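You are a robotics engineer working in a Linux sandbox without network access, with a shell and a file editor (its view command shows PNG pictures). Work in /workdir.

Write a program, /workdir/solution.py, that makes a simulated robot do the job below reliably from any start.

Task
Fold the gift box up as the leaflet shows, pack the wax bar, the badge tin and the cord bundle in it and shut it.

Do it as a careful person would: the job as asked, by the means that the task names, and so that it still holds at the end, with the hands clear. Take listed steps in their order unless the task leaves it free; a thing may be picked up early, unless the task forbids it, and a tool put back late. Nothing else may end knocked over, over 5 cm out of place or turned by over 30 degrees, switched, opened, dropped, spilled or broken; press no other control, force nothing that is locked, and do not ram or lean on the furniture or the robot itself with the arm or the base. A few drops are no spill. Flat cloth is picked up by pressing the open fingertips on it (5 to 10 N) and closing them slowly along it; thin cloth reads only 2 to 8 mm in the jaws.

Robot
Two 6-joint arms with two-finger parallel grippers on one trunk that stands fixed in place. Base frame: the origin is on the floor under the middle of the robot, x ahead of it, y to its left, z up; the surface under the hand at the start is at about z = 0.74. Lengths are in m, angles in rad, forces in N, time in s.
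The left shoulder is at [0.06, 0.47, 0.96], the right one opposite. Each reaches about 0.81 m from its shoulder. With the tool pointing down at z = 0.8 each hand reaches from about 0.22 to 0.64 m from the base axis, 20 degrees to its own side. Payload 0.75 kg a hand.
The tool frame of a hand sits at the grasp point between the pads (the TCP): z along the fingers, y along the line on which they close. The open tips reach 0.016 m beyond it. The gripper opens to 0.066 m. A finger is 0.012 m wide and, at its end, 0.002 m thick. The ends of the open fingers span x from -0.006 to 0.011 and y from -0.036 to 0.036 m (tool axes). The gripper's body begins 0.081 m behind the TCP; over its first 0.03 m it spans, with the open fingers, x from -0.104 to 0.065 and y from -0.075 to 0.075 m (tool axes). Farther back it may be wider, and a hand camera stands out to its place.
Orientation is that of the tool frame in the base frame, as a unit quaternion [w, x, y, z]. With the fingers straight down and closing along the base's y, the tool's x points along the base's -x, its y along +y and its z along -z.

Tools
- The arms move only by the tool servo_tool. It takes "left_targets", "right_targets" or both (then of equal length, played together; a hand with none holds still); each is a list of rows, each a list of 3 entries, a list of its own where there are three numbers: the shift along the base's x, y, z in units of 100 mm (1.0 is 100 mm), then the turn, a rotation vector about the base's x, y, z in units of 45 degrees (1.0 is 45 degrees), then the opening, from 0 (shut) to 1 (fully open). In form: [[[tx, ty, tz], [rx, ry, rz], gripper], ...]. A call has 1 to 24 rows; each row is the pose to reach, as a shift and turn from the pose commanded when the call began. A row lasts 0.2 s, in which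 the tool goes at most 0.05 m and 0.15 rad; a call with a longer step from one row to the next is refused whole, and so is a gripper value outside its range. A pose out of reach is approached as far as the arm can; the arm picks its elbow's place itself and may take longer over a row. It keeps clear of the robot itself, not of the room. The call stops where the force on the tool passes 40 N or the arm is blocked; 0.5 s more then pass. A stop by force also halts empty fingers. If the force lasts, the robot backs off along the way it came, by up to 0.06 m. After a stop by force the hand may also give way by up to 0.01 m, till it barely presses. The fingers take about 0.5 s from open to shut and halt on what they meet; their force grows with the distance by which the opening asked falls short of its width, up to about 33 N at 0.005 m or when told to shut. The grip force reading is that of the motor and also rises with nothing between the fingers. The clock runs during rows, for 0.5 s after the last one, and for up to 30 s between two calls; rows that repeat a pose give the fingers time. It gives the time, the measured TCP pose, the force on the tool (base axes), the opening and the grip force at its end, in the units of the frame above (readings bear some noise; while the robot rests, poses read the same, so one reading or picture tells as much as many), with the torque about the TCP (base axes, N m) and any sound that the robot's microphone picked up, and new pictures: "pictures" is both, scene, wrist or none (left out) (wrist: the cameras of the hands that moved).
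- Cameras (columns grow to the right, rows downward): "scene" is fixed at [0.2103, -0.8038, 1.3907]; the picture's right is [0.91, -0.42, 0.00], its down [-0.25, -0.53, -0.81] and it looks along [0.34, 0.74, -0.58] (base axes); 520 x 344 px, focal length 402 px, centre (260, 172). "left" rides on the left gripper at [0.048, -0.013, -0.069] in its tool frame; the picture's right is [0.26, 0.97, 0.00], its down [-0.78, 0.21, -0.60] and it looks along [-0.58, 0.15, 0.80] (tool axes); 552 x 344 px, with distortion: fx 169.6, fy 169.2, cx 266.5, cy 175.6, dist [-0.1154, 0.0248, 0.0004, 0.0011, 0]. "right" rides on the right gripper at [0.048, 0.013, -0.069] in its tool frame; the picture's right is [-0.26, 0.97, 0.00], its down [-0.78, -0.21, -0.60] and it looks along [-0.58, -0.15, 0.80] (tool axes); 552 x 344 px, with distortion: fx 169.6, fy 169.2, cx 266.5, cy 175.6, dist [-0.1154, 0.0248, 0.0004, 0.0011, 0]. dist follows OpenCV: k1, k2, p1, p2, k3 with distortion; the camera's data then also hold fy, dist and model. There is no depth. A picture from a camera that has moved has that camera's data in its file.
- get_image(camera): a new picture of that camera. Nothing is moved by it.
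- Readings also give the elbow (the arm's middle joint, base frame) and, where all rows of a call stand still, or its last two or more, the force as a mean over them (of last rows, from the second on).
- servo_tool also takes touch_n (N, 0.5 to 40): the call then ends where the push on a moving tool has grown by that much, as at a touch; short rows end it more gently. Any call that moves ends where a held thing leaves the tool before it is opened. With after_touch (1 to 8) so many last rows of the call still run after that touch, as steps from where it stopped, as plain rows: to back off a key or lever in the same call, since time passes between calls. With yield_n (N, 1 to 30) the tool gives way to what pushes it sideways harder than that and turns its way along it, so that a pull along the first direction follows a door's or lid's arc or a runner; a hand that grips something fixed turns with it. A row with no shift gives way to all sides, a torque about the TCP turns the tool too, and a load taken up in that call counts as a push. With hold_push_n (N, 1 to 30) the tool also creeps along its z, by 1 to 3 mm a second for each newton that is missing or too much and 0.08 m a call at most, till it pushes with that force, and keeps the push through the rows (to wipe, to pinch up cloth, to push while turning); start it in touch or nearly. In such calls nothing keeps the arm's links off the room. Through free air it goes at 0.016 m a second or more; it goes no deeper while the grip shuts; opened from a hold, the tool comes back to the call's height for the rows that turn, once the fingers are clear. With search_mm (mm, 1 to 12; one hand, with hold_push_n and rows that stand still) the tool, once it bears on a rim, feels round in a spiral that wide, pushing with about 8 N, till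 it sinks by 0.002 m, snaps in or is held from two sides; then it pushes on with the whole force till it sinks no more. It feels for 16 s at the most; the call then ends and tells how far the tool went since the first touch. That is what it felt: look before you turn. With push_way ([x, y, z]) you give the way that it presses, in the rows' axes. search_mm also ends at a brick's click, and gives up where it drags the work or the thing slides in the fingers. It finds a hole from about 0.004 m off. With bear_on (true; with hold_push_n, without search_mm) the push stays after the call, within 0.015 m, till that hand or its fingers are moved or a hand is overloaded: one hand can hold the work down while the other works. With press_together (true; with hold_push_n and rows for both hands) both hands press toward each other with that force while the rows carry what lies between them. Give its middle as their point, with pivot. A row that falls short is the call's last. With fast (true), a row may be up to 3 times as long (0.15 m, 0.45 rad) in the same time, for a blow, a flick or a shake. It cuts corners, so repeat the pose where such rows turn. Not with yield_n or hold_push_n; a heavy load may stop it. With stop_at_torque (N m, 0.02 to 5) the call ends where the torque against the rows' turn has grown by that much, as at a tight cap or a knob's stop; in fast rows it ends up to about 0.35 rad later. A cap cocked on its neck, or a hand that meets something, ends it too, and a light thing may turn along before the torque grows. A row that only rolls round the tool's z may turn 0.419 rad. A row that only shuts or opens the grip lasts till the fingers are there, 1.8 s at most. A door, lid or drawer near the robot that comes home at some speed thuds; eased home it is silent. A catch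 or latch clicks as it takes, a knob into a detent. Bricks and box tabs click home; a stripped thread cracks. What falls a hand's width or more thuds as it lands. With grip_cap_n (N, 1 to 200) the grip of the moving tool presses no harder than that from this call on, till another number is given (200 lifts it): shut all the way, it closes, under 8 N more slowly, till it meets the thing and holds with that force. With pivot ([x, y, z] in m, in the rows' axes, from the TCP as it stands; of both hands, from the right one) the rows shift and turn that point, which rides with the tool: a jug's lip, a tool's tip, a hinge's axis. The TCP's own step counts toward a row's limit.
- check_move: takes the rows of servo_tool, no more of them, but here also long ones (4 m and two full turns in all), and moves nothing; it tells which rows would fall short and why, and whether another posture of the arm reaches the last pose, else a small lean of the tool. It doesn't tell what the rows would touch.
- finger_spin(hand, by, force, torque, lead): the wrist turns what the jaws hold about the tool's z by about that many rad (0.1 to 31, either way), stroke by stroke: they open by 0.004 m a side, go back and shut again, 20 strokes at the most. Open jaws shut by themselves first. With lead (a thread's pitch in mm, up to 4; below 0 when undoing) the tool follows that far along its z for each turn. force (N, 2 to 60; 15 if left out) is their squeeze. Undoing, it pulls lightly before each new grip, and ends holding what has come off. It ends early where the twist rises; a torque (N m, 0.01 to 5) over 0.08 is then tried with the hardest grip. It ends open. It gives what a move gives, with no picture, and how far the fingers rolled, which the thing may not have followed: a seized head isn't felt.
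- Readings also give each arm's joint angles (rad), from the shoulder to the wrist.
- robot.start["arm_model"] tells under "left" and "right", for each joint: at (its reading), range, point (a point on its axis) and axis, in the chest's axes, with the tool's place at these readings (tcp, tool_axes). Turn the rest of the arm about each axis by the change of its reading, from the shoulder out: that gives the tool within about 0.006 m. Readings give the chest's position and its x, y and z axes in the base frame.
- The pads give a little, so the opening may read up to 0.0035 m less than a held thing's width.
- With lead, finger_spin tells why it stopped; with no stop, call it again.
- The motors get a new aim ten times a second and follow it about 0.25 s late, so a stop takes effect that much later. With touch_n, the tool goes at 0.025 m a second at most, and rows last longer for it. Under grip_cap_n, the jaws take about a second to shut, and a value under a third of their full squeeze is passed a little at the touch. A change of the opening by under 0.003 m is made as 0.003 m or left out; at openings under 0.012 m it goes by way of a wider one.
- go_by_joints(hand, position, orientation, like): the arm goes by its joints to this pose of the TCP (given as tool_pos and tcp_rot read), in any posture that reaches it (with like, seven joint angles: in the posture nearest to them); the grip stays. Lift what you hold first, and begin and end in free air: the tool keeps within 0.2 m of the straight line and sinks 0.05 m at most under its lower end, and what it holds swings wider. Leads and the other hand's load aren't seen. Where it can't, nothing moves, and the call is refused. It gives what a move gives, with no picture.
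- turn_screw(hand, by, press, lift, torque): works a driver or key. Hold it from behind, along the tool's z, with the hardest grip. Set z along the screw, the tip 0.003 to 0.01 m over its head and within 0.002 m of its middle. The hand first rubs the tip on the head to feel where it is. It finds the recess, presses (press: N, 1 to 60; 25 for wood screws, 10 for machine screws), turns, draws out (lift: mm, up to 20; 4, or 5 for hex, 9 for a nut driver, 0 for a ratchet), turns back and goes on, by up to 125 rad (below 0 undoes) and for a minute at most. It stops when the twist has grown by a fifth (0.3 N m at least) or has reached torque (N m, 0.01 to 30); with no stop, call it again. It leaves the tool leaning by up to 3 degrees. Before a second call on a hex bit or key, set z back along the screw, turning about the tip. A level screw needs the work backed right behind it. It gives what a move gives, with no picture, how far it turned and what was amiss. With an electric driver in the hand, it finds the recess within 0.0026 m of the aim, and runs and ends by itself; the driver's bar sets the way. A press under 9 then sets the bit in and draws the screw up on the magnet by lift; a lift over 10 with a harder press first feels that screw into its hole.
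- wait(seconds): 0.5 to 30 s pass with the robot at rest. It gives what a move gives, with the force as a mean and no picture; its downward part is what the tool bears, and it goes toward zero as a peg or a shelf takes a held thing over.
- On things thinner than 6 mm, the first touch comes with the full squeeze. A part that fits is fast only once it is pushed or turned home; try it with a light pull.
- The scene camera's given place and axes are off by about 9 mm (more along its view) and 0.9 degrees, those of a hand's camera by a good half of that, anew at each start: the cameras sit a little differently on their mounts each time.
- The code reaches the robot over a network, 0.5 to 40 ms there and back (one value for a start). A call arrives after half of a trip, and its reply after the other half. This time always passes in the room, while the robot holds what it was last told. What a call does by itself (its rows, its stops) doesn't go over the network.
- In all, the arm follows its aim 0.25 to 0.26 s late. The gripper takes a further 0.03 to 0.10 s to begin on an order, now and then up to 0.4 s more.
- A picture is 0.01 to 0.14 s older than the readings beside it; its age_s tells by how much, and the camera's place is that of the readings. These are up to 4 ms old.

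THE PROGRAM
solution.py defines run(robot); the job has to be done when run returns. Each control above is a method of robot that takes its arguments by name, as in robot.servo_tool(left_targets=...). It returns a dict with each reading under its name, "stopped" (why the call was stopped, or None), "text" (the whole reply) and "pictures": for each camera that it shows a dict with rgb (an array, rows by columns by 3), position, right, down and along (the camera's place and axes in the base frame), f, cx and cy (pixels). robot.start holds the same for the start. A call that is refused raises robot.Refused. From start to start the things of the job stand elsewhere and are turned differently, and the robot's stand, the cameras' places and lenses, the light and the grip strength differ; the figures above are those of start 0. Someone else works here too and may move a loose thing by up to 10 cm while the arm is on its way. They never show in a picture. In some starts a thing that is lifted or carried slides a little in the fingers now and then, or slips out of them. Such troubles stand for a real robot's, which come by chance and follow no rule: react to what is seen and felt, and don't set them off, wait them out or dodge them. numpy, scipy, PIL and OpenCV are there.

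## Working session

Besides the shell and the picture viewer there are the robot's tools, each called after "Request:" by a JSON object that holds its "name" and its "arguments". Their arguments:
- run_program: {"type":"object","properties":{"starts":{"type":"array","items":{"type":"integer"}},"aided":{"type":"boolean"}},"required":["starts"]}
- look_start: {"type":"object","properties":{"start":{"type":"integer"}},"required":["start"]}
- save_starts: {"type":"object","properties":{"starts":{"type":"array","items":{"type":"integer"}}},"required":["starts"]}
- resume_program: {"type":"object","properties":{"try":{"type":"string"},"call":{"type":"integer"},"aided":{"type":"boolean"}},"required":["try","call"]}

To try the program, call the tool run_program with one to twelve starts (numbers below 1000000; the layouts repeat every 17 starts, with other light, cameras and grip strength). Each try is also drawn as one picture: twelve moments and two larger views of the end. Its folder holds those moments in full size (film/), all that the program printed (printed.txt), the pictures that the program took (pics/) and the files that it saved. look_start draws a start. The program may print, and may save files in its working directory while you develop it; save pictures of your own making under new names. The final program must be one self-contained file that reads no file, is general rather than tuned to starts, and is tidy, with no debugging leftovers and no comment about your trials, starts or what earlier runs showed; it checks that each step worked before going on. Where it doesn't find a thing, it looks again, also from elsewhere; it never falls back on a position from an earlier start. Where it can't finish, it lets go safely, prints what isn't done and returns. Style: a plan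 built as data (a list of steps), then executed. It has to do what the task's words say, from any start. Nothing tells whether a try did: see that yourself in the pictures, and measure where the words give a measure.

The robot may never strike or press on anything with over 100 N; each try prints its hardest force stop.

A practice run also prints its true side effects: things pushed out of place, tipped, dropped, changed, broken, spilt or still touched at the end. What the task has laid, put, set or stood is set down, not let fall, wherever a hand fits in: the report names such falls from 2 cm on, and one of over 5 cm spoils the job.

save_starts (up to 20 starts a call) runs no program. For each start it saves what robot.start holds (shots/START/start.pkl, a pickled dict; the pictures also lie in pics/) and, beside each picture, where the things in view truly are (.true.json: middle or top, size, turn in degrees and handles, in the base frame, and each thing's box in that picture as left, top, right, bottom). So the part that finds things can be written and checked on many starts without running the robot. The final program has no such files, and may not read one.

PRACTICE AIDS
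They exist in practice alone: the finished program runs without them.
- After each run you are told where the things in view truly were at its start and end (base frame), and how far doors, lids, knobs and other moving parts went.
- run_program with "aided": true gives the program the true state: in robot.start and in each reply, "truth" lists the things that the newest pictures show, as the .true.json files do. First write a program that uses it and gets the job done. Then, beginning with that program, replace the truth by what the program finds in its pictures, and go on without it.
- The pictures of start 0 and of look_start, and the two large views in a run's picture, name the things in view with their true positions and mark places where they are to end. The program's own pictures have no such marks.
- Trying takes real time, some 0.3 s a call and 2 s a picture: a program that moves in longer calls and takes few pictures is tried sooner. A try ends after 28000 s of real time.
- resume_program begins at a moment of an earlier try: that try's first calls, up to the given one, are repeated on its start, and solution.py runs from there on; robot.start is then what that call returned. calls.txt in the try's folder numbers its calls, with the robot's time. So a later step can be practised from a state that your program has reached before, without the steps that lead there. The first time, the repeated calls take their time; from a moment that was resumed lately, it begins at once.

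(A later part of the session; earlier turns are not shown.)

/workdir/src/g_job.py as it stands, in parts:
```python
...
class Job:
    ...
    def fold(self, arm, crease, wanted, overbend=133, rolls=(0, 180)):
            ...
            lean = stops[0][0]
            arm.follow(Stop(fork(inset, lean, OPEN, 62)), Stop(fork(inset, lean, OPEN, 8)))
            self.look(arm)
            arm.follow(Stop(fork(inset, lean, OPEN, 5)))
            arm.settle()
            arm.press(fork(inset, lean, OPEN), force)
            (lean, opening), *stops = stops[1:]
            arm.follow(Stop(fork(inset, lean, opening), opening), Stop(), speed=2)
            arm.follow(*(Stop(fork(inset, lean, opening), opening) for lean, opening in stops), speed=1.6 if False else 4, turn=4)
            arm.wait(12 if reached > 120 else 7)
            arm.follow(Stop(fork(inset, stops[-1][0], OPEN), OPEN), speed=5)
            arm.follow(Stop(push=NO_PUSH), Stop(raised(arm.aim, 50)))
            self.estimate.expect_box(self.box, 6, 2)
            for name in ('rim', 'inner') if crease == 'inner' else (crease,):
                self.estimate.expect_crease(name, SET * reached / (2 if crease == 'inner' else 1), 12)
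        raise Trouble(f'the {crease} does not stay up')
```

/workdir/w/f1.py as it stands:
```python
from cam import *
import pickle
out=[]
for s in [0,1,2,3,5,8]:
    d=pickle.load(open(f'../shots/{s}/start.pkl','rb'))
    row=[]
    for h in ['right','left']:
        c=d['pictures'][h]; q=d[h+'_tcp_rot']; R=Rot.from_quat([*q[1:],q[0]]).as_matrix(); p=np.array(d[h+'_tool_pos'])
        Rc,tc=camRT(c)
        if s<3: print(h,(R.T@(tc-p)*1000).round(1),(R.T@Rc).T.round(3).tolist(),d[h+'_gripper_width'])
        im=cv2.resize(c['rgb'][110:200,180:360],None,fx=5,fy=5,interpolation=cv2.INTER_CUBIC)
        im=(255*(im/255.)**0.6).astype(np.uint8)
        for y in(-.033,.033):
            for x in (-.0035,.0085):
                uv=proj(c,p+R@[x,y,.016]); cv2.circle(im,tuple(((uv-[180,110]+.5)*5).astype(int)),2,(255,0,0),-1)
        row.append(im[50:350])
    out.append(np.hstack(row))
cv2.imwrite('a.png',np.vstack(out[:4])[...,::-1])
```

```bash
cd /workdir && cat exp/devkit.py exp/f1.py build.sh w/dry.py w/dryhooks.py
```

```text
import pickle,signal,sys,copy,traceback,time
np.set_printoptions(precision=1,suppress=True,linewidth=220)
def _too_long(*a): raise TimeoutError('watchdog')
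SH={'back wall':'back','right back ear':'back ear+','left back ear':'back ear-','lid':'lid','right side':'side+','left side':'side-','right lid wing':'wing+','left lid wing':'wing-','front wall':'front','right front ear':'front ear+','left front ear':'front ear-','wall top':'rim','inner wall':'inner','lid flap':'flap'}
AB=lambda n: n.replace('front ear','fe').replace('back ear','be').replace('side','s').replace('wing','w')
class Spy:
    def __init__(s,r,n=0): s.r=r; s.start=r.start; s.n=n; s.ang={}; s.T={}; s.Bt=None; s.t=0; s.last={}; s.note(r.start); s.Refused=getattr(r,'Refused',Exception)
    def note(s,r):
        s.last=r; s.t=r.get('t',s.t); T={t['name']:t for t in r.get('truth',[])}; s.T.update(T)
        s.ang.update({SH[n[9:]]:t['now'] for n,t in T.items() if n[9:] in SH})
        if 'gift box' in T: b=T['gift box']; s.Bt=flat_pose(b['centre'][0]*1e3,b['centre'][1]*1e3,b['yaw']); s.tilt=b['tilt']; s.bz=b['centre'][2]*1e3-741.5
    def __getattr__(s,k):
        f=getattr(s.r,k)
        def g(**a):
            s.n+=1
            if s.n>3000: raise TimeoutError('too many calls')
            r=f(**a); s.note(r); return r
        return g
D=type('D',(),{})(); D.log=[]; D.verbose=1; D.shown={}
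def _truth():
    sp=D.spy
    if sp.Bt is None: return ''
    ch={n:a for n,a in sp.ang.items() if abs(a-D.shown.get(n,0))>.9}; D.shown.update(ch)
    return f"| {sp.Bt[0,3]:.0f},{sp.Bt[1,3]:.0f},{yaw_of(sp.Bt):.0f}"+(f" tilt{sp.tilt} z{sp.bz:.0f}" if sp.tilt or abs(sp.bz)>1.2 else '')+' '+' '.join(f"{AB(n)}={a:.0f}" for n,a in ch.items())
def _caller():
    f=sys._getframe(2); names=[]
    while f and 'self' in f.f_locals and not isinstance(f.f_locals['self'],Job) or f and 'self' not in f.f_locals:
        names.append(f.f_code.co_name); f=f.f_back
    return (f"{f.f_code.co_name}." if f else '')+(names[-1] if names else '')
def _show(arm,tag):
    B=inv(arm.estimate.box); T=B@arm.tool; w=arm.opening; r=D.spy.last
    extra=[l[:150] for l in r.get('text','').split('\n') if l and not l.startswith(('t:','left_','right_','chest','truth'))]
    e=apply(B,tip_of(arm.tool))-apply(B,tip_of(arm.aim)); F=B[:3,:3]@arm.force
    print(f"#{D.spy.n} {D.spy.t:.0f}s {tag} {arm.side[0]} [{' '.join('%.0f'%v for v in tip_of(T))}] L{np.degrees(np.arccos(min(1,-T[2,2]))):.0f} e[{' '.join('%.1f'%v for v in e)}] F[{' '.join('%.0f'%v for v in F)}] w{w:.1f}/{arm.grip:.0f}",_truth(),*extra)
_send,_wait,_update=Arm.send,Arm.wait,Estimate.update
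def send(self,*a,**k):
    tag=_caller()
    try: r=_send(self,*a,**k)
    except Trouble: _show(self,tag+' HALT'); raise
    if k.get('pictures','none')=='none': _show(self,tag)
    return r
def wait(self,seconds): _wait(self,seconds); _show(self,'wait')
def update(self,p):
    x0,P0=self.x.copy(),self.P.copy(); f=self.fit(p); keep=self.fit; self.fit=lambda p: f
    try: ok=_update(self,p)
    finally: del self.fit
    _keep(p,x0,P0,self)
    ang=' '.join(f"{AB(n)}={a:.0f}({D.spy.ang.get(n,0):.0f})" for n,a in self.angles.items() if abs(a-x0[34+CREASES.index(n)])>1 or abs(a-D.spy.ang.get(n,a))>3)
    err='' if D.spy.Bt is None else wrap(self.x[:3]-(*D.spy.Bt[:2,3],yaw_of(D.spy.Bt)))
    print(f"#{D.spy.n} look {p.name[0]} {f[2]}/{f[3]}/{f[4]:.0f}{'' if ok else ' REJECTED'} moved{wrap(self.x[:3]-x0[:3])} err{err} {ang}")
    return ok
def _keep(p,x0,P0,est):
    name=f'my_{D.spy.n:03d}_{p.name}.png'
    if not D.dry: cv2.imwrite(name,p.rgb[...,::-1])
    D.log.append(dict(n=D.spy.n,file=name,name=p.name,joints=p.joints,data={k:v for k,v in p._data.items() if k!='rgb'},x0=x0,P0=P0,x=est.x.copy(),P=est.P.copy(),mounts=est.mounts,ang=dict(D.spy.ang),Bt=D.spy.Bt,T=copy.deepcopy(D.spy.T)))
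_pic=Picture.__init__
def pic_init(self,name,data,joints=None): _pic(self,name,data,joints); self._data=data
Arm.send,Arm.wait,Estimate.update,Picture.__init__=send,wait,update,pic_init
def snap(job,arm,which='both'):
    for p in arm.pictures(which): _keep(p,job.estimate.x.copy(),job.estimate.P.copy(),job.estimate)
    print(f'#{D.spy.n} snap',_truth())
def freeze(job):
    def flat(o):
        if isinstance(o,Arm): return ('ARM',o.side)
        if isinstance(o,dict): return {k:flat(v) for k,v in o.items()}
        if hasattr(o,'__dict__') and type(o).__name__ in globals(): return ('OBJ',type(o).__name__,flat(o.__dict__))
        if isinstance(o,list): return [flat(v) for v in o]
        return o
    return pickle.dumps(dict(job=flat({k:v for k,v in job.__dict__.items() if k not in('robot','arms','estimate','first')}),est=job.estimate.__dict__,
        arms={s:{k:v for k,v in a.__dict__.items() if k not in('robot','estimate')} for s,a in job.arms.items()},n=D.spy.n,ang=D.spy.ang))
def thaw(state,robot):
    d=pickle.loads(state); job=Job.__new__(Job); job.robot=D.spy=Spy(robot,d['n']); D.spy.ang={**d['ang'],**D.spy.ang}; D.shown=dict(D.spy.ang)
    job.estimate=Estimate.__new__(Estimate); job.estimate.__dict__=d['est']; job.arms={}
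    for s,v in d['arms'].items():
        a=job.arms[s]=Arm.__new__(Arm); a.__dict__=v; a.robot=job.robot; a.estimate=job.estimate
    def un(o):
        if isinstance(o,tuple) and o and isinstance(o[0],str) and o[0]=='ARM': return job.arms[o[1]]
        if isinstance(o,tuple) and o and isinstance(o[0],str) and o[0]=='OBJ': x=globals()[o[1]].__new__(globals()[o[1]]); x.__dict__=un(o[2]); return x
        if isinstance(o,dict): return {k:un(v) for k,v in o.items()}
        if isinstance(o,list): return [un(v) for v in o]
        return o
    job.__dict__.update(un(d['job'])); return job
def dev_run(robot,steps,real=3600):
    """steps: list of (name, function of the job)"""
    signal.signal(signal.SIGALRM,_too_long); signal.alarm(real); signal.signal(signal.SIGVTALRM,_too_long); signal.setitimer(signal.ITIMER_VIRTUAL,900)
    D.dry=getattr(robot,'dry',False); states={}; t0=time.time()
    if STATE: job=thaw(STATE,robot); steps=steps[[n for n,_ in steps].index(FROM):]
    else: D.spy=Spy(robot); job=Job(D.spy)
    if D.dry: robot.attach(job)
    try:
        for name,f in steps:
            states[name]=(D.spy.n,freeze(job)); print(f'== {name} at call {D.spy.n}'); f(job)
        states['END']=(D.spy.n,freeze(job))
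    except Exception as e: print('FAILED',''.join(traceback.format_exception(e)[-3:]))
    finally:
        signal.alarm(0)
        if not D.dry: pickle.dump(D.log,open('log.pkl','wb')); pickle.dump(states,open('states.pkl','wb'))
        print('END call',D.spy.n,f'real {time.time()-t0:.0f}s',' '.join(f"{AB(n)}={a:.0f}" for n,a in D.spy.ang.items()))
def probe(j):
    a=j.arms['right']
    for roll,lean,tw in((0,0,X),(90,0,X),(270,0,X),(0,30,-X),(90,30,-X)):
        o=[]
        for x in (280,265,250,235,220):
            T=grip_pose((x,-200,745),tw,lean,roll)
            r=j.robot.check_move(right_targets=[[list((T-a.sent)[:3,3]/100),list(rotvec(T@inv(a.sent))/45),1.0]]); o.append(r['text'][:60] if x==220 else 'short' in r['text'])
        print(roll,lean,o)
def solo(j): return flat_pose(380,-220,172) if j.lid_arm.side=='right' else flat_pose(380,-250,-8)
R=lambda j:j.arms['right']
STEPS=[('find',lambda j:j.find_box()),('park',lambda j:j.park(j.arms['left'])),
 ('drag',lambda j:j.drag_box(R(j),375,-240)),
 ('side1',lambda j:j.fold(R(j),'side'+j.near,70)),
 ('align',lambda j:j.carry_box(R(j),'side'+j.near,solo(j))),
 ('inner',lambda j:j.fold(R(j),'inner',18)),
 ('side2',lambda j:j.fold(R(j),'side'+j.far,70)),('probe',probe)]
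def run(robot): dev_run(robot,STEPS,1500)
#!/bin/bash
# build.sh EXP [RUNDIR STEP [FROM]]
cd /workdir; cat src/[a-h]_*.py exp/devkit.py exp/$1.py > solution.py
python3 - "$@" >> solution.py <<'Q'
import sys,pickle
if len(sys.argv)>2:
    n,st=pickle.load(open(f'/workdir/runs/{sys.argv[2]}/states.pkl','rb'))[sys.argv[3]]
    print('STATE=',repr(st)); print('FROM=',repr(sys.argv[-1])); print('resume',sys.argv[2],'call',n,file=sys.stderr)
else: print('STATE=None')
Q
grep -n "while " src/*.py exp/$1.py | grep -v '#' | grep -v '"""'
import sys,pickle,os
os.chdir('/workdir'); exec(open('solution.py').read())
class Fake:
    dry=True
    class Refused(Exception): pass
    def __init__(s,i):
        s.start=pickle.load(open(f'shots/{i}/start.pkl','rb')); s.t=0; s.w={'left':66,'right':66}; s.job=None
        s.q={h:np.degrees(np.delete(s.start[h+'_joint angles'],2)) for h in s.w}; s.cmd={h:tool_at(h,s.q[h]) for h in s.w}
    def attach(s,job):
        s.job=job
        for h,a in job.arms.items(): s.cmd[h]=a.sent; s.q[h]=a.joints
        exec(open('/workdir/w/dryhooks.py').read(),globals())
    def reply(s,pics={}):
        d={'text':'','stopped':None,'t':s.t,'pictures':pics}
        for h in s.w:
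            a=s.job and s.job.arms[h]; q=a.aim_joints if a else s.q[h]
            d.update({h+'_joint angles':np.insert(np.radians(q),2,0),h+'_tool_pos':tool_at(h,q)[:3,3]/1e3,h+'_ft_force':-a.push if a else [0,0,0],h+'_gripper_width':max(s.w[h],2.5)/1e3,h+'_grip_force':0})
        return d
    def go_by_joints(s,hand,position,orientation):
        s.cmd[hand]=pose(Rotation.from_quat([*orientation[1:],orientation[0]]).as_matrix(),1e3*vec(*position)); s.t+=1.3; return s.reply()
    def servo_tool(s,pictures='none',**k):
        pics={}
        for h in s.w:
            if h+'_targets' not in k: continue
            rows=k[h+'_targets']; assert 1<=len(rows)<=24; C=last=s.cmd[h]
            for sh,tu,g in rows:
                T=pose(rot(45*vec(*tu))@C[:3,:3],C[:3,3]+100*vec(*sh))
                assert np.linalg.norm((T-last)[:3,3])<50 and np.linalg.norm(rotvec(T@inv(last)))<8.55,('row too long',(T-last)[:3,3],rotvec(T@inv(last)))
                last=T; s.w[h]=g*65.9; check(s,h,T)
            s.cmd[h]=last; s.t+=.2*len(rows)+.5
            if pictures in('wrist','both'): pics[h]=s.start['pictures'][h]
            if pictures in('scene','both'): pics['scene']=s.start['pictures']['scene']
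        return s.reply(pics)
    def wait(s,seconds): s.t+=seconds; return s.reply()
    def check_move(s,**k): return {'text':''}
def boxpts(x,y,z): return [(a,b,c) for a in np.linspace(*x,3) for b in np.linspace(*y,3) for c in z]
BODY=np.array(boxpts((-28,28),(-75,75),(-72,-95))+boxpts((35,65),(-30,30),(-60,-88))+boxpts((-104,-35),(-28,28),(-80,-130))+boxpts((-30,30),(-30,30),(-160,-200,-230)))
worst={}
def check(s,h,T):
    P=apply(T,BODY); o='left' if h=='right' else 'right'; tag=sys._getframe(2); 
    for what,v in (('table',P[:,2].min()-740),('slab',np.maximum(P[:,0]-185,P[:,2]-830).min()),('other',np.linalg.norm(P[:,None]-apply(s.cmd[o],BODY),axis=2).min()-25),('leaflet',680-P[:,0].max())):
        if v<8 and v<worst.get((what,D.spy.n),99): worst[what,D.spy.n]=round(v)
for i in sys.argv[1:]:
    worst.clear(); run(Fake(int(i))); print('close:',worst)
_look0=globals().setdefault('_look0',Job.look)
Job.look=lambda self,arm,which='wrist': bool(arm.pictures(which))
```

```bash
cd /workdir && sed -i 's/speed=1.6 if False else 4/speed=4/' src/g_job.py && ./build.sh f1 && timeout 200 python3 w/dry.py 7 | tail -30
```

```text
(no output)
```

```bash
cd /workdir && echo 'true' >> build.sh && ./build.sh f1 && timeout 200 python3 w/dry.py 7 | tail -12
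```

```text
#97 201s wait r [-62 -0 9] L48 e[0.0 -0.0 0.0] F[0 0 15] w16.2/0 
#98 202s fold.follow r [-79 0 27] L48 e[0.0 0.0 -0.0] F[0 0 15] w65.9/0 
#99 204s fold.follow r [-79 0 77] L48 e[-0.0 -0.0 0.0] F[0 0 0] w65.9/0 
#100 208s fold.travel r [-59 0 78] L0 e[0.0 0.0 0.0] F[0 0 0] w65.9/0 
== probe at call 101
0 0 [False, False, False, False, '']
90 0 [False, False, False, False, '']
270 0 [False, False, False, False, '']
0 30 [False, False, False, False, '']
90 30 [False, False, False, False, '']
END call 126 real 5s 
close: {('table', 96): 3}
```

Request:
{"name": "run_program", "arguments": {"starts": [7,2,0], "aided": true}}

```text
start 7: the program crashed; ended at 2 s after 2 calls; force stops 0; side effects: none; picture: runs/019_start7/film.png
truly, at the start (base frame, m): gift box middle [0.39, -0.269, 0.741], turned 163.0 degrees; wax bar middle [0.559, 0.059, 0.749], turned -61.0 degrees; gift box inside top [0.39, -0.27, 0.743], turned 163.0 degrees; badge tin middle [0.614, -0.123, 0.749], turned 26.0 degrees; cord bundle middle [0.511, -0.057, 0.749], turned -6.0 degrees; gift box right side middle [0.292, -0.24, 0.741], turned to -0.0 degrees (shut 90.0, open 0.0); gift box back wall middle [0.36, -0.371, 0.741], turned to -0.0 degrees (shut 90.0, open 0.0); gift box right back ear middle [0.262, -0.342, 0.741], turned to 0.0 degrees (shut 90.0, open 0.0); gift box front wall middle [0.421, -0.166, 0.741], turned to -0.0 degrees (shut 90.0, open 0.0); gift box right front ear middle [0.323, -0.137, 0.741], turned to -0.0 degrees (shut 90.0, open 0.0); gift box left side middle [0.488, -0.298, 0.741], turned to -0.0 degrees (shut 90.0, open 0.0); gift box wall top middle [0.429, -0.138, 0.741], turned to -0.0 degrees (shut 90.0, open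 0.0); gift box left back ear middle [0.457, -0.4, 0.741], turned to 0.0 degrees (shut 90.0, open 0.0); gift box inner wall middle [0.437, -0.111, 0.741], turned to 0.0 degrees (shut 90.0, open 0.0); gift box left front ear middle [0.518, -0.195, 0.741], turned to -0.0 degrees (shut 90.0, open 0.0); gift box lid middle [0.331, -0.469, 0.741], turned to 0.0 degrees (shut 90.0, open 0.0)
truly, at the end (base frame, m): gift box middle [0.39, -0.269, 0.741], turned 163.0 degrees; wax bar middle [0.559, 0.059, 0.749], turned -61.0 degrees; gift box inside top [0.39, -0.27, 0.743], turned 163.0 degrees; badge tin middle [0.614, -0.123, 0.749], turned 26.0 degrees; cord bundle middle [0.511, -0.057, 0.749], turned -6.0 degrees; gift box right side middle [0.292, -0.24, 0.741], turned to -0.0 degrees (shut 90.0, open 0.0); gift box back wall middle [0.36, -0.371, 0.741], turned to -0.0 degrees (shut 90.0, open 0.0); gift box right back ear middle [0.262, -0.342, 0.741], turned to 0.0 degrees (shut 90.0, open 0.0); gift box front wall middle [0.421, -0.166, 0.741], turned to -0.0 degrees (shut 90.0, open 0.0); gift box right front ear middle [0.323, -0.137, 0.741], turned to -0.0 degrees (shut 90.0, open 0.0); gift box left side middle [0.488, -0.298, 0.741], turned to -0.0 degrees (shut 90.0, open 0.0); gift box wall top middle [0.429, -0.138, 0.741], turned to -0.0 degrees (shut 90.0, open 0.0); gift box left back ear middle [0.457, -0.4, 0.741], turned to 0.0 degrees (shut 90.0, open 0.0); gift box inner wall middle [0.437, -0.111, 0.741], turned to 0.0 degrees (shut 90.0, open 0.0); gift box left front ear middle [0.518, -0.195, 0.741], turned to -0.0 degrees (shut 90.0, open 0.0); gift box lid middle [0.331, -0.469, 0.741], turned to 0.0 degrees (shut 90.0, open 0.0)
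truly, parts that move: gift box right side turns from 90 (shut) to 0 (open) degrees: -0 at the start, -0 to -0 on the way, -0 at the end; gift box back wall turns from 90 (shut) to 0 (open) degrees: -0 at the start, -0 to -0 on the way, -0 at the end; gift box right back ear turns from 90 (shut) to 0 (open) degrees: 0 at the start, 0 to 0 on the way, 0 at the end; gift box front wall turns from 90 (shut) to 0 (open) degrees: -0 at the start, -0 to -0 on the way, -0 at the end; gift box right front ear turns from 90 (shut) to 0 (open) degrees: -0 at the start, -0 to -0 on the way, -0 at the end; gift box left side turns from 90 (shut) to 0 (open) degrees: -0 at the start, -0 to -0 on the way, -0 at the end; gift box wall top turns from 90 (shut) to 0 (open) degrees: -0 at the start, -0 to -0 on the way, -0 at the end; gift box left back ear turns from 90 (shut) to 0 (open) degrees: 0 at the start, 0 to 0 on the way, 0 at the end
Traceback (most recent call last):
  File "solution.py", line 1023, in run
    def run(robot): dev_run(robot,STEPS,1500)
                    ~~~~~~~^^^^^^^^^^^^^^^^^^
  File "solution.py", line 997, in dev_run
    if D.dry: robot.attach(job)
              ~~~~~~~~~~~~^^^^^
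TypeError: Robot.__getattr__.<locals>.call() takes 0 positional arguments but 1 was given

start 2: the program crashed; ended at 2 s after 2 calls; force stops 0; side effects: none; picture: runs/019_start2/film.png
truly, at the start (base frame, m): gift box middle [0.399, -0.073, 0.741], turned 178.0 degrees; wax bar middle [0.434, 0.276, 0.749], turned -179.0 degrees; gift box inside top [0.399, -0.075, 0.743], turned 178.0 degrees; badge tin middle [0.579, 0.126, 0.749], turned 38.0 degrees; cord bundle middle [0.547, 0.277, 0.749], turned -89.0 degrees; gift box right side middle [0.297, -0.07, 0.741], turned to -0.0 degrees (shut 90.0, open 0.0); gift box inner wall middle [0.403, 0.092, 0.741], turned to 0.0 degrees (shut 90.0, open 0.0); gift box right front ear middle [0.3, 0.037, 0.741], turned to -0.0 degrees (shut 90.0, open 0.0); gift box front wall middle [0.402, 0.034, 0.741], turned to -0.0 degrees (shut 90.0, open 0.0); gift box right back ear middle [0.294, -0.177, 0.741], turned to 0.0 degrees (shut 90.0, open 0.0); gift box back wall middle [0.396, -0.18, 0.741], turned to -0.0 degrees (shut 90.0, open 0.0); gift box wall top middle [0.403, 0.063, 0.741], turned to -0.0 degrees (shut 90.0, open 0.0); gift box left side middle [0.501, -0.076, 0.741], turned to -0.0 degrees (shut 90.0, open 0.0); gift box left front ear middle [0.504, 0.032, 0.741], turned to -0.0 degrees (shut 90.0, open 0.0); gift box left back ear middle [0.498, -0.182, 0.741], turned to 0.0 degrees (shut 90.0, open 0.0); gift box right lid wing middle [0.301, -0.283, 0.741], turned to 0.0 degrees (shut 90.0, open 0.0)
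truly, at the end (base frame, m): gift box middle [0.399, -0.073, 0.741], turned 178.0 degrees; wax bar middle [0.434, 0.276, 0.749], turned -179.0 degrees; gift box inside top [0.399, -0.075, 0.743], turned 178.0 degrees; badge tin middle [0.579, 0.126, 0.749], turned 38.0 degrees; cord bundle middle [0.547, 0.277, 0.749], turned -89.0 degrees; gift box right side middle [0.297, -0.07, 0.741], turned to -0.0 degrees (shut 90.0, open 0.0); gift box inner wall middle [0.403, 0.092, 0.741], turned to 0.0 degrees (shut 90.0, open 0.0); gift box right front ear middle [0.3, 0.037, 0.741], turned to -0.0 degrees (shut 90.0, open 0.0); gift box front wall middle [0.402, 0.034, 0.741], turned to -0.0 degrees (shut 90.0, open 0.0); gift box right back ear middle [0.294, -0.177, 0.741], turned to 0.0 degrees (shut 90.0, open 0.0); gift box back wall middle [0.396, -0.18, 0.741], turned to -0.0 degrees (shut 90.0, open 0.0); gift box wall top middle [0.403, 0.063, 0.741], turned to -0.0 degrees (shut 90.0, open 0.0); gift box left side middle [0.501, -0.076, 0.741], turned to -0.0 degrees (shut 90.0, open 0.0); gift box left front ear middle [0.504, 0.032, 0.741], turned to -0.0 degrees (shut 90.0, open 0.0); gift box left back ear middle [0.498, -0.182, 0.741], turned to 0.0 degrees (shut 90.0, open 0.0); gift box right lid wing middle [0.301, -0.283, 0.741], turned to 0.0 degrees (shut 90.0, open 0.0)
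truly, parts that move: gift box right side turns from 90 (shut) to 0 (open) degrees: -0 at the start, -0 to -0 on the way, -0 at the end; gift box inner wall turns from 90 (shut) to 0 (open) degrees: 0 at the start, 0 to 0 on the way, 0 at the end; gift box right front ear turns from 90 (shut) to 0 (open) degrees: -0 at the start, -0 to -0 on the way, -0 at the end; gift box front wall turns from 90 (shut) to 0 (open) degrees: -0 at the start, -0 to -0 on the way, -0 at the end; gift box right back ear turns from 90 (shut) to 0 (open) degrees: 0 at the start, 0 to 0 on the way, 0 at the end; gift box back wall turns from 90 (shut) to 0 (open) degrees: -0 at the start, -0 to -0 on the way, -0 at the end; gift box wall top turns from 90 (shut) to 0 (open) degrees: -0 at the start, -0 to -0 on the way, -0 at the end; gift box left side turns from 90 (shut) to 0 (open) degrees: -0 at the start, -0 to -0 on the way, -0 at the end
Traceback (most recent call last):
  File "solution.py", line 1023, in run
    def run(robot): dev_run(robot,STEPS,1500)
                    ~~~~~~~^^^^^^^^^^^^^^^^^^
  File "solution.py", line 997, in dev_run
    if D.dry: robot.attach(job)
              ~~~~~~~~~~~~^^^^^
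TypeError: Robot.__getattr__.<locals>.call() takes 0 positional arguments but 1 was given

start 0: the program crashed; ended at 2 s after 2 calls; force stops 0; side effects: none; picture: runs/019_start0/film.png
truly, at the start (base frame, m): gift box middle [0.423, -0.214, 0.741], turned 26.0 degrees; wax bar middle [0.605, 0.078, 0.749], turned -110.0 degrees; gift box inside top [0.422, -0.213, 0.743], turned 26.0 degrees; badge tin middle [0.432, 0.215, 0.749], turned -55.0 degrees; cord bundle middle [0.718, 0.209, 0.749], turned 79.0 degrees; gift box back wall middle [0.376, -0.118, 0.741], turned to -0.0 degrees (shut 90.0, open 0.0); gift box right back ear middle [0.468, -0.074, 0.741], turned to 0.0 degrees (shut 90.0, open 0.0); gift box left back ear middle [0.284, -0.162, 0.741], turned to 0.0 degrees (shut 90.0, open 0.0); gift box lid middle [0.332, -0.026, 0.741], turned to 0.0 degrees (shut 90.0, open 0.0); gift box right side middle [0.515, -0.17, 0.741], turned to -0.0 degrees (shut 90.0, open 0.0); gift box left side middle [0.33, -0.258, 0.741], turned to -0.0 degrees (shut 90.0, open 0.0); gift box right lid wing middle [0.414, 0.017, 0.741], turned to 0.0 degrees (shut 90.0, open 0.0); gift box left lid wing middle [0.248, -0.062, 0.741], turned to 0.0 degrees (shut 90.0, open 0.0); gift box front wall middle [0.469, -0.311, 0.741], turned to -0.0 degrees (shut 90.0, open 0.0); gift box right front ear middle [0.561, -0.267, 0.741], turned to -0.0 degrees (shut 90.0, open 0.0); gift box left front ear middle [0.377, -0.355, 0.741], turned to -0.0 degrees (shut 90.0, open 0.0)
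truly, at the end (base frame, m): gift box middle [0.423, -0.214, 0.741], turned 26.0 degrees; wax bar middle [0.605, 0.078, 0.749], turned -110.0 degrees; gift box inside top [0.422, -0.213, 0.743], turned 26.0 degrees; badge tin middle [0.432, 0.215, 0.749], turned -55.0 degrees; cord bundle middle [0.718, 0.209, 0.749], turned 79.0 degrees; gift box back wall middle [0.376, -0.118, 0.741], turned to -0.0 degrees (shut 90.0, open 0.0); gift box right back ear middle [0.468, -0.074, 0.741], turned to 0.0 degrees (shut 90.0, open 0.0); gift box left back ear middle [0.284, -0.162, 0.741], turned to 0.0 degrees (shut 90.0, open 0.0); gift box lid middle [0.332, -0.026, 0.741], turned to 0.0 degrees (shut 90.0, open 0.0); gift box right side middle [0.515, -0.17, 0.741], turned to -0.0 degrees (shut 90.0, open 0.0); gift box left side middle [0.33, -0.258, 0.741], turned to -0.0 degrees (shut 90.0, open 0.0); gift box right lid wing middle [0.414, 0.017, 0.741], turned to 0.0 degrees (shut 90.0, open 0.0); gift box left lid wing middle [0.248, -0.062, 0.741], turned to 0.0 degrees (shut 90.0, open 0.0); gift box front wall middle [0.469, -0.311, 0.741], turned to -0.0 degrees (shut 90.0, open 0.0); gift box right front ear middle [0.561, -0.267, 0.741], turned to -0.0 degrees (shut 90.0, open 0.0); gift box left front ear middle [0.377, -0.355, 0.741], turned to -0.0 degrees (shut 90.0, open 0.0)
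truly, parts that move: gift box back wall turns from 90 (shut) to 0 (open) degrees: -0 at the start, -0 to -0 on the way, -0 at the end; gift box right back ear turns from 90 (shut) to 0 (open) degrees: 0 at the start, 0 to 0 on the way, 0 at the end; gift box left back ear turns from 90 (shut) to 0 (open) degrees: 0 at the start, 0 to 0 on the way, 0 at the end; gift box lid turns from 90 (shut) to 0 (open) degrees: 0 at the start, 0 to 0 on the way, 0 at the end; gift box right side turns from 90 (shut) to 0 (open) degrees: -0 at the start, -0 to -0 on the way, -0 at the end; gift box left side turns from 90 (shut) to 0 (open) degrees: -0 at the start, -0 to -0 on the way, -0 at the end; gift box right lid wing turns from 90 (shut) to 0 (open) degrees: 0 at the start, 0 to 0 on the way, 0 at the end; gift box left lid wing turns from 90 (shut) to 0 (open) degrees: 0 at the start, 0 to 0 on the way, 0 at the end
Traceback (most recent call last):
  File "solution.py", line 1023, in run
    def run(robot): dev_run(robot,STEPS,1500)
                    ~~~~~~~^^^^^^^^^^^^^^^^^^
  File "solution.py", line 997, in dev_run
    if D.dry: robot.attach(job)
              ~~~~~~~~~~~~^^^^^
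TypeError: Robot.__getattr__.<locals>.call() takes 0 positional arguments but 1 was given
```

```bash
cd /workdir && sed -i "s/D.dry=getattr(robot,'dry',False)/D.dry=type(robot).__name__=='Fake'/" exp/devkit.py && ./build.sh f1 && timeout 200 python3 w/dry.py 7 | tail -2
```

```text
END call 126 real 4s 
close: {('table', 96): 3}
```

Request:
{"name": "run_program", "arguments": {"starts": [7,0], "aided": true}}

```text
start 7: the program ran to its end; ended at 61 s after 33 calls; force stops 0; side effects: gift box is still touched; gift box right side is still touched; picture: runs/020_start7/film.png
truly, at the start (base frame, m): gift box middle [0.39, -0.269, 0.741], turned 163.0 degrees; wax bar middle [0.559, 0.059, 0.749], turned -61.0 degrees; gift box inside top [0.39, -0.27, 0.743], turned 163.0 degrees; badge tin middle [0.614, -0.123, 0.749], turned 26.0 degrees; cord bundle middle [0.511, -0.057, 0.749], turned -6.0 degrees; gift box right side middle [0.292, -0.24, 0.741], turned to -0.0 degrees (shut 90.0, open 0.0); gift box back wall middle [0.36, -0.371, 0.741], turned to -0.0 degrees (shut 90.0, open 0.0); gift box right back ear middle [0.262, -0.342, 0.741], turned to 0.0 degrees (shut 90.0, open 0.0); gift box front wall middle [0.421, -0.166, 0.741], turned to -0.0 degrees (shut 90.0, open 0.0); gift box right front ear middle [0.323, -0.137, 0.741], turned to -0.0 degrees (shut 90.0, open 0.0); gift box left side middle [0.488, -0.298, 0.741], turned to -0.0 degrees (shut 90.0, open 0.0); gift box wall top middle [0.429, -0.138, 0.741], turned to -0.0 degrees (shut 90.0, open 0.0); gift box left back ear middle [0.457, -0.4, 0.741], turned to 0.0 degrees (shut 90.0, open 0.0); gift box inner wall middle [0.437, -0.111, 0.741], turned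 to 0.0 degrees (shut 90.0, open 0.0); gift box left front ear middle [0.518, -0.195, 0.741], turned to -0.0 degrees (shut 90.0, open 0.0); gift box lid middle [0.331, -0.469, 0.741], turned to 0.0 degrees (shut 90.0, open 0.0)
truly, at the end (base frame, m): gift box middle [0.388, -0.209, 0.741], turned 165.0 degrees; wax bar middle [0.559, 0.059, 0.749], turned -61.0 degrees; gift box inside top [0.388, -0.211, 0.743], turned 165.0 degrees; badge tin middle [0.614, -0.123, 0.749], turned 26.0 degrees; cord bundle middle [0.521, -0.028, 0.749], turned -30.0 degrees; gift box right side middle [0.314, -0.189, 0.767], turned to 89.7 degrees (shut 90.0, open 0.0); gift box right front ear middle [0.342, -0.085, 0.767], turned to 0.0 degrees (shut 90.0, open 0.0); gift box right back ear middle [0.287, -0.292, 0.767], turned to 0.0 degrees (shut 90.0, open 0.0); gift box front wall middle [0.416, -0.105, 0.742], turned to 0.1 degrees (shut 90.0, open 0.0); gift box back wall middle [0.361, -0.313, 0.742], turned to 0.0 degrees (shut 90.0, open 0.0); gift box wall top middle [0.423, -0.077, 0.742], turned to 0.0 degrees (shut 90.0, open 0.0); gift box left side middle [0.487, -0.235, 0.742], turned to 0.0 degrees (shut 90.0, open 0.0); gift box inner wall middle [0.431, -0.05, 0.742], turned to 0.0 degrees (shut 90.0, open 0.0); gift box left front ear middle [0.515, -0.131, 0.742], turned to 0.0 degrees (shut 90.0, open 0.0); gift box left back ear middle [0.459, -0.338, 0.742], turned to 0.0 degrees (shut 90.0, open 0.0); gift box right lid wing middle [0.245, -0.391, 0.742], turned to 0.0 degrees (shut 90.0, open 0.0)
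truly, parts that move: gift box right side turns from 90 (shut) to 0 (open) degrees: -0 at the start, -0 to 89.7 on the way, 89.7 at the end; gift box back wall turns from 90 (shut) to 0 (open) degrees: -0 at the start, -0 to 0.1 on the way, 0 at the end; gift box right back ear turns from 90 (shut) to 0 (open) degrees: 0 at the start, 0 to 0 on the way, 0 at the end; gift box front wall turns from 90 (shut) to 0 (open) degrees: -0 at the start, -0 to 0.1 on the way, 0.1 at the end; gift box right front ear turns from 90 (shut) to 0 (open) degrees: -0 at the start, -0 to -0 on the way, 0 at the end; gift box left side turns from 90 (shut) to 0 (open) degrees: -0 at the start, -0 to -0 on the way, 0 at the end; gift box wall top turns from 90 (shut) to 0 (open) degrees: -0 at the start, -0 to -0 on the way, 0 at the end; gift box left back ear turns from 90 (shut) to 0 (open) degrees: 0 at the start, 0 to 0 on the way, 0 at the end
turn about the tool's z of: [4.014, -2.094]
#20 41s wait r [89 1 22] L44 e[3.8 1.5 0.9] F[6 7 27] w54.0/6 | 388,-210,165 
#21 42s fold.follow r [92 1 25] L43 e[1.3 0.8 -0.9] F[-0 -0 17] w63.6/0 | 390,-209,165 s+=28 right joints allow a turn about the tool's z of: [4.014, -2.094]
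#22 44s fold.follow r [93 1 72] L44 e[2.8 0.9 -3.4] F[-3 -5 -3] w66.0/0 | 389,-209,165  right joints allow a turn about the tool's z of: [3.84, -2.094]
#23 46s fold.travel r [58 1 78] L0 e[-1.3 0.9 0.3] F[-4 -5 -2] w66.0/0 | 389,-209,165  right joints allow a turn about the tool's z of: [3.491, -2.618]
#24 look r 119/15/0 moved[0.5 3.2 0.5] err[-0.2  0.5 -0.7] 
#25 49s fold.follow r [95 1 10] L0 e[-0.4 1.3 -1.5] F[-1 -1 2] w66.0/0 | 389,-209,165  right joints allow a turn about the tool's z of: [3.316, -2.618]
#26 look r 103/8/0 moved[-0.2 -0.2  0. ] err[-0.5  0.3 -0.6] 
#27 51s fold.follow r [94 1 7] L0 e[-0.7 1.0 -1.0] F[-1 0 2] w66.0/0 | 389,-209,165  right joints allow a turn about the tool's z of: [3.316, -2.618]
#28 52s fold.settle r [96 1 8] L0 e[1.3 0.6 -0.1] F[1 2 2] w66.0/0 | 389,-209,165  right joints allow a turn about the tool's z of: [3.316, -2.618]
#29 52s fold.settle r [96 -2 8] L0 e[0.8 -1.5 -0.1] F[1 1 -0] w66.0/0 | 389,-209,165  right joints allow a turn about the tool's z of: [3.316, -2.618]
#30 53s fold.settle r [94 -1 8] L0 e[-0.9 -0.9 -0.0] F[0 -2 -0] w66.0/0 | 389,-209,165  right joints allow a turn about the tool's z of: [3.316, -2.618]
#31 55s fold.press r [95 1 3] L0 e[-0.6 0.9 -0.1] F[2 1 13] w65.8/0 | 389,-209,165  right joints allow a turn about the tool's z of: [3.316, -2.618]
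#32 56s fold.follow r [92 1 3] L0 e[1.4 1.1 -0.3] F[3 4 13] w57.8/2 | 388,-209,165  right joints allow a turn about the tool's z of: [3.316, -2.618]
#33 60s fold.follow HALT r [78 2 20] L48 e[0.0 0.0 0.0] F[-1 1 4] w44.4/0 | 388,-209,165 s+=90 right joints allow a turn about the tool's z of: [4.014, -2.094] stopped in row 16 (right hand): the held thing left the tool; the commanded pose is now the measured one
FAILED   File "solution.py", line 946, in send
    try: r=_send(self,*a,**k)
           ~~~~~^^^^^^^^^^^^^
  File "solution.py", line 670, in send
    raise Trouble(f"the {self.side} arm halted: {reply['stopped'] or short.group()}")
<run_path>.Trouble: the right arm halted: stopped in row 16 (right hand): the held thing left the tool; the commanded pose is now the measured one

END call 33 real 55s s+=90 back=0 be+=0 front=0 fe+=0 s-=0 rim=0 be-=0 inner=0 fe-=0 lid=0 w+=0

start 0: the program ran to its end; ended at 90 s after 53 calls; force stops 1, the hardest at 40 N; side effects: gift box left side is still touched; picture: runs/020_start0/film.png
truly, at the start (base frame, m): gift box middle [0.423, -0.214, 0.741], turned 26.0 degrees; wax bar middle [0.605, 0.078, 0.749], turned -110.0 degrees; gift box inside top [0.422, -0.213, 0.743], turned 26.0 degrees; badge tin middle [0.432, 0.215, 0.749], turned -55.0 degrees; cord bundle middle [0.718, 0.209, 0.749], turned 79.0 degrees; gift box back wall middle [0.376, -0.118, 0.741], turned to -0.0 degrees (shut 90.0, open 0.0); gift box right back ear middle [0.468, -0.074, 0.741], turned to 0.0 degrees (shut 90.0, open 0.0); gift box left back ear middle [0.284, -0.162, 0.741], turned to 0.0 degrees (shut 90.0, open 0.0); gift box lid middle [0.332, -0.026, 0.741], turned to 0.0 degrees (shut 90.0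, open 0.0); gift box right side middle [0.515, -0.17, 0.741], turned to -0.0 degrees (shut 90.0, open 0.0); gift box left side middle [0.33, -0.258, 0.741], turned to -0.0 degrees (shut 90.0, open 0.0); gift box right lid wing middle [0.414, 0.017, 0.741], turned to 0.0 degrees (shut 90.0, open 0.0); gift box left lid wing middle [0.248, -0.062, 0.741], turned to 0.0 degrees (shut 90.0, open 0.0); gift box front wall middle [0.469, -0.311, 0.741], turned to -0.0 degrees (shut 90.0, open 0.0); gift box right front ear middle [0.561, -0.267, 0.741], turned to -0.0 degrees (shut 90.0, open 0.0); gift box left front ear middle [0.377, -0.355, 0.741], turned to -0.0 degrees (shut 90.0, open 0.0)
truly, at the end (base frame, m): gift box middle [0.444, -0.24, 0.741], turned 22.0 degrees; wax bar middle [0.605, 0.078, 0.749], turned -110.0 degrees; gift box inside top [0.444, -0.238, 0.743], turned 22.0 degrees; badge tin middle [0.432, 0.215, 0.749], turned -55.0 degrees; cord bundle middle [0.718, 0.209, 0.749], turned 79.0 degrees; gift box left side middle [0.366, -0.272, 0.766], turned to 72.5 degrees (shut 90.0, open 0.0); gift box left front ear middle [0.408, -0.371, 0.766], turned to 0.9 degrees (shut 90.0, open 0.0); gift box left back ear middle [0.326, -0.173, 0.766], turned to -0.3 degrees (shut 90.0, open 0.0); gift box front wall middle [0.485, -0.339, 0.742], turned to 0.0 degrees (shut 90.0, open 0.0); gift box back wall middle [0.404, -0.14, 0.741], turned to 0.0 degrees (shut 90.0, open 0.0); gift box wall top middle [0.496, -0.366, 0.742], turned to 0.0 degrees (shut 90.0, open 0.0); gift box inner wall middle [0.507, -0.392, 0.742], turned to 0.0 degrees (shut 90.0, open 0.0); gift box right side middle [0.539, -0.201, 0.742], turned to 0.0 degrees (shut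 90.0, open 0.0); gift box right front ear middle [0.58, -0.301, 0.742], turned to 0.1 degrees (shut 90.0, open 0.0); gift box right back ear middle [0.498, -0.102, 0.742], turned to 0.1 degrees (shut 90.0, open 0.0); gift box left lid wing middle [0.279, -0.078, 0.742], turned to 0.5 degrees (shut 90.0, open 0.0)
truly, parts that move: gift box back wall turns from 90 (shut) to 0 (open) degrees: -0 at the start, -1.4 to 0.2 on the way, 0 at the end; gift box right back ear turns from 90 (shut) to 0 (open) degrees: 0 at the start, -0.1 to 0.8 on the way, 0.1 at the end; gift box left back ear turns from 90 (shut) to 0 (open) degrees: 0 at the start, -0.3 to 0 on the way, -0.3 at the end; gift box lid turns from 90 (shut) to 0 (open) degrees: 0 at the start, -0.4 to 0 on the way, -0.4 at the end; gift box right side turns from 90 (shut) to 0 (open) degrees: -0 at the start, -0.1 to 0.5 on the way, 0 at the end; gift box left side turns from 90 (shut) to 0 (open) degrees: -0 at the start, -0 to 73.3 on the way, 72.5 at the end; gift box right lid wing turns from 90 (shut) to 0 (open) degrees: 0 at the start, 0 to 0 on the way, 0 at the end; gift box left lid wing turns from 90 (shut) to 0 (open) degrees: 0 at the start, 0 to 0.5 on the way, 0.5 at the end
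6  right joints allow a turn about the tool's z of: [1.222, -4.712]
#42 look r 11/113/5 REJECTED moved[0. 0. 0.] err[-10.5  -5.8   1.1] s-=41(17)
#43 77s fold.follow r [-89 -0 11] L0 e[0.1 -0.3 0.2] F[1 -0 3] w65.9/0 | 423,-250,22 s-=20 fe-=1 right joints allow a turn about the tool's z of: [1.222, -4.887]
#44 look r 75/0/10 moved[12.5  6.9  1.2] err[ 3.  -1.9  0.3] s-=20(20)
#45 78s fold.follow r [-91 -0 7] L1 e[-1.8 -0.2 -0.8] F[-5 -0 3] w65.9/0 | 423,-250,22  right joints allow a turn about the tool's z of: [1.222, -4.712]
#46 79s fold.settle r [-88 0 7] L0 e[1.7 0.5 -0.5] F[-1 -0 -2] w65.9/0 | 425,-249,22 back=-0 right joints allow a turn about the tool's z of: [1.222, -4.712]
#47 80s fold.settle r [-88 -0 10] L0 e[1.9 -0.4 2.2] F[4 0 -4] w65.9/0 | 425,-249,22 tilt1 z2  right joints allow a turn about the tool's z of: [1.222, -4.712]
#48 81s fold.settle r [-91 0 8] L0 e[-1.4 0.3 -0.3] F[1 0 2] w65.9/0 | 425,-249,22  right joints allow a turn about the tool's z of: [1.222, -4.712]
#49 82s fold.press r [-91 -0 3] L0 e[-2.0 -0.3 0.4] F[-1 -0 19] w65.5/0 | 425,-249,22  right joints allow a turn about the tool's z of: [1.222, -4.712]
#50 83s fold.press r [-91 -0 3] L0 e[-2.0 -0.3 0.4] F[-3 1 19] w65.5/0 | 425,-249,22  right joints allow a turn about the tool's z of: [1.222, -4.712]
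#51 84s fold.press r [-91 -0 3] L0 e[-2.0 -0.3 0.4] F[-1 1 17] w65.5/0 | 425,-249,22  right joints allow a turn about the tool's z of: [1.222, -4.712]
#52 86s fold.follow r [-90 0 4] L1 e[-6.0 0.0 0.7] F[-11 -1 20] w58.7/10 | 425,-249,22 s-=21 right joints allow a turn about the tool's z of: [1.222, -4.712]
#53 90s fold.follow HALT r [-65 2 32] L47 e[0.0 0.0 0.0] F[3 1 -1] w29.2/5 | 444,-240,22 s-=73 right joints allow a turn about the tool's z of: [1.222, -4.712] stops so far: 1, the hardest at 40 N stopped in row 18 (right hand): the force on the tool passed its limit at 40 N (the readings are from after the stop); the commanded pose is now the m
FAILED   File "solution.py", line 946, in send
    try: r=_send(self,*a,**k)
           ~~~~~^^^^^^^^^^^^^
  File "solution.py", line 670, in send
    raise Trouble(f"the {self.side} arm halted: {reply['stopped'] or short.group()}")
<run_path>.Trouble: the right arm halted: stopped in row 18 (right hand): the force on the tool passed its limit at 40 N (the readings are from after the stop); the commanded pose is now the measured one

END call 53 real 76s back=0 be+=0 be-=-0 lid=-0 s+=0 s-=73 w+=0 w-=0 front=0 fe+=0 fe-=1 rim=0 inner=0
```

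```bash
cd /workdir && sed -i "s/l.startswith(('t:','left_','right_','chest','truth'))/l.startswith(('t:','left_','right_','chest','truth','right joints','left joints','stops so far'))/" exp/devkit.py; for s in 7 0; do sed 's/ *right joints allow.*\]//; s/ *left joints allow.*\]//' runs/020_start$s/printed.txt | head -$((s==7?24:48)); done
```

```text
== find at call 2
#2 look s 290/4/6 moved[4.8 7.5 6.8] err[12.8  4.5 -0.2] 
#2 look r 271/1/7 moved[-9.3 -6.6  0.1] err[ 3.5 -2.1 -0.1] 
#2 look l 125/0/2 moved[ 0.3  1.5 -0.1] err[ 3.8 -0.7 -0.2] 
== park at call 2
#3 8s park.travel l [253 -600 173] L0 e[0.3 1.4 2.3] F[-5 1 1] w66.0/0 | 390,-269,163
== drag at call 3
#4 10s drag_box.travel r [2 -1 64] L0 e[1.6 -1.1 0.9] F[0 -2 3] w66.0/0 | 390,-269,163
#5 look r 117/8/4 moved[-2.1  1.   0.1] err[ 1.7  0.3 -0.1] 
#6 12s drag_box.follow r [0 1 9] L0 e[0.1 1.4 0.4] F[-1 0 1] w66.0/0 | 390,-269,163
#7 14s drag_box.press r [0 2 2] L0 e[0.2 1.7 -0.6] F[0 1 16] w65.8/0 | 390,-269,163
#8 14s drag_box.press r [0 2 3] L0 e[0.1 1.8 -0.5] F[-0 1 12] w66.0/0 | 390,-269,163
#9 16s drag_box.follow r [19 -55 3] L0 e[-7.5 7.4 0.0] F[1 7 9] w65.5/0 | 390,-214,164
#10 18s drag_box.follow r [0 1 92] L0 e[0.1 0.6 -1.3] F[-1 -0 -3] w66.0/0 | 389,-212,164
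#11 look s 271/8/2 moved[ 5.  -9.1  1. ] err[ 0.6  2.1 -0.1] 
#11 look r 130/3/1 moved[ 0.3 -1.  -0. ] err[ 0.9  1.1 -0.2] 
== side1 at call 11
#12 22s fold.travel r [59 0 77] L0 e[-0.7 0.4 -0.9] F[-4 -5 -2] w66.0/0 | 389,-212,164
#13 look r 118/15/1 moved[-0.5 -0.5 -0. ] err[ 0.4  0.6 -0.2] 
#14 24s fold.follow r [100 0 10] L3 e[0.6 0.5 0.1] F[-1 -1 2] w66.0/0 | 389,-212,164
#15 look r 106/10/2 moved[-1.1 -0.3 -0. ] err[-0.7  0.3 -0.2] 
#16 26s fold.follow r [99 1 7] L3 e[0.0 0.6 0.7] F[-0 -1 3] w66.0/0 | 389,-212,164
#17 28s fold.press r [100 2 1] L3 e[0.4 2.0 -0.3] F[-1 -3 22] w65.5/0 | 389,-212,164
#18 29s fold.follow r [101 2 2] L2 e[7.8 2.2 -0.2] F[6 5 24] w58.8/18 | 387,-211,165
== find at call 2
#2 look s 292/0/1 moved[8.9 7.9 2.5] err[-2.1  5.9  0.5] 
#2 look r 210/1/3 moved[ 6.8 -0.8 -0.4] err[4.6 5.1 0.1] 
#2 look l 99/0/5 moved[ 0.4 -1.1 -0.3] err[ 5.   4.  -0.2] 
== park at call 2
#3 8s park.travel l [168 573 171] L0 e[-0.8 -0.7 1.2] F[3 -3 0] w65.9/0 | 423,-214,26
== drag at call 3
#4 9s drag_box.travel r [1 -1 65] L0 e[1.0 -0.6 1.6] F[1 1 2] w65.9/0 | 423,-214,26
#5 look r 131/9/1 moved[-1.1 -0.7  0. ] err[ 4.   3.3 -0.1] 
#6 11s drag_box.follow r [0 -1 11] L0 e[0.1 -0.6 1.6] F[1 1 2] w65.9/0 | 423,-214,26
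#7 13s drag_box.press r [-0 -2 3] L0 e[-0.5 -1.5 0.5] F[2 1 15] w65.9/0 | 423,-214,26
#8 13s drag_box.press r [-0 -2 3] L0 e[-0.5 -1.5 0.5] F[1 0 13] w65.9/0 | 423,-214,26
#9 15s drag_box.follow r [-60 -40 3] L0 e[0.8 3.9 0.3] F[7 2 2] w65.9/0 | 397,-259,22
#10 17s drag_box.follow r [-1 -1 92] L0 e[-0.9 -0.6 -1.5] F[-1 0 -3] w65.9/0 | 397,-260,22
#11 look s 250/0/9 moved[ 8.5 17.9 -3.9] err[ 2.8  1.2 -0. ] 
#11 look r 134/8/0 moved[ 0.5  0.3 -0. ] err[ 3.4  1.5 -0. ] 
== side1 at call 11
#12 21s fold.travel r [-59 -0 78] L0 e[0.3 -0.1 0.1] F[5 1 -2] w65.9/0 | 397,-260,22
#13 look r 120/4/1 moved[ 0.4 -0.1  0. ] err[ 3.8  1.4 -0. ] 
#14 23s fold.follow r [-100 -0 9] L3 e[-0.9 -0.0 -0.2] F[2 0 2] w65.9/0 | 397,-260,22
#15 look r 86/0/0 moved[ 0.2 -0.2  0. ] err[4.  1.2 0. ] 
#16 25s fold.follow r [-101 1 6] L3 e[-1.7 0.7 -0.3] F[-0 0 2] w65.9/0 | 397,-260,22
#17 26s fold.settle r [-101 -2 5] L3 e[-1.4 -1.6 -1.3] F[-3 -0 2] w65.9/0 | 397,-260,22
#18 27s fold.settle r [-97 0 7] L3 e[2.2 0.3 0.2] F[-0 -0 -3] w65.9/0 | 397,-260,22
#19 28s fold.settle r [-99 -0 8] L3 e[0.9 -0.2 2.0] F[5 -0 -3] w65.9/0 | 397,-260,22
#20 30s fold.press r [-101 -1 2] L3 e[-1.1 -0.8 0.6] F[3 -1 20] w65.5/0 | 397,-260,22
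#21 31s fold.follow r [-99 -1 2] L2 e[-6.5 -0.6 0.3] F[-11 -1 26] w56.5/14 | 396,-261,21
#22 35s fold.follow r [-86 -0 21] L44 e[-1.0 -0.2 -0.0] F[-13 -3 26] w49.0/0 | 403,-256,22 s-=19
#23 43s wait r [-86 -0 21] L44 e[-0.2 -0.1 0.2] F[-11 -2 25] w49.0/0 | 404,-256,22 
#24 44s fold.follow r [-88 0 26] L43 e[2.5 0.0 -0.0] F[-1 -0 16] w63.7/0 | 408,-254,22
#25 45s fold.follow r [-90 -0 75] L44 e[-0.1 -0.4 -0.7] F[4 -0 -4] w65.9/0 | 405,-258,20 tilt11 z34 back=-1
#26 48s fold.travel r [-59 0 79] L0 e[0.8 0.2 1.0] F[4 0 -2] w65.9/0 | 410,-258,21 back=0 s-=17
#27 look r 115/6/8 moved[11.8  0.1 -0.9] err[ 2.8 -0.6  0.1] s-=12(17)
#28 50s fold.follow r [-100 -0 13] L0 e[-0.7 -0.5 1.8] F[1 -0 2] w65.9/0 | 410,-258,21
#29 look r 77/1/2 moved[ 0.7 -0.2 -0. ] err[ 3.5 -0.8  0.1] s-=13(17)
#30 52s fold.follow r [-102 0 8] L0 e[-2.3 0.3 0.2] F[-2 -0 1] w65.9/0 | 410,-258,21
#31 53s fold.settle r [-97 0 8] L0 e[2.0 0.1 0.2] F[-5 -0 2] w65.9/0 | 410,-258,21
#32 54s fold.settle r [-98 -0 8] L0 e[1.8 -0.1 0.2] F[-1 1 1] w65.9/0 | 410,-258,21
#33 54s fold.settle r [-101 -1 7] L0 e[-2.1 -1.1 -0.9] F[1 -0 -0] w65.9/0 | 410,-258,21
#34 56s fold.press r [-101 -1 3] L0 e[-1.4 -1.1 0.1] F[-1 -1 18] w65.5/0 | 410,-258,21
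#35 57s fold.press r [-101 -1 3] L0 e[-1.6 -1.1 0.0] F[-2 -0 17] w65.9/0 | 410,-258,21
#36 58s fold.follow r [-98 -1 3] L0 e[-2.9 -0.8 0.1] F[-8 -2 16] w58.0/0 | 409,-259,20
#37 61s fold.follow r [-85 -1 24] L48 e[-1.6 -0.8 1.9] F[-10 -2 19] w51.1/0 | 409,-259,20
#38 69s wait r [-85 -1 24] L48 e[-0.8 -0.5 2.1] F[-10 -2 18] w51.1/0 | 410,-259,20 
#39 70s fold.follow r [-87 -1 29] L48 e[1.7 -0.5 1.3] F[3 1 10] w64.4/0 | 412,-257,20
#40 71s fold.follow r [-89 -1 76] L48 e[-0.9 -1.0 -1.4] F[7 1 -4] w65.9/0 | 410,-259,20 tilt1 z48 back=-1
#41 74s fold.travel r [-60 -1 78] L0 e[-0.5 -0.7 -0.2] F[5 1 -2] w65.9/0 | 427,-252,20 tilt50 z126
#42 look r 11/113/5 REJECTED moved[0. 0. 0.] err[-10.5  -5.8   1.1] s-=41(17)
```

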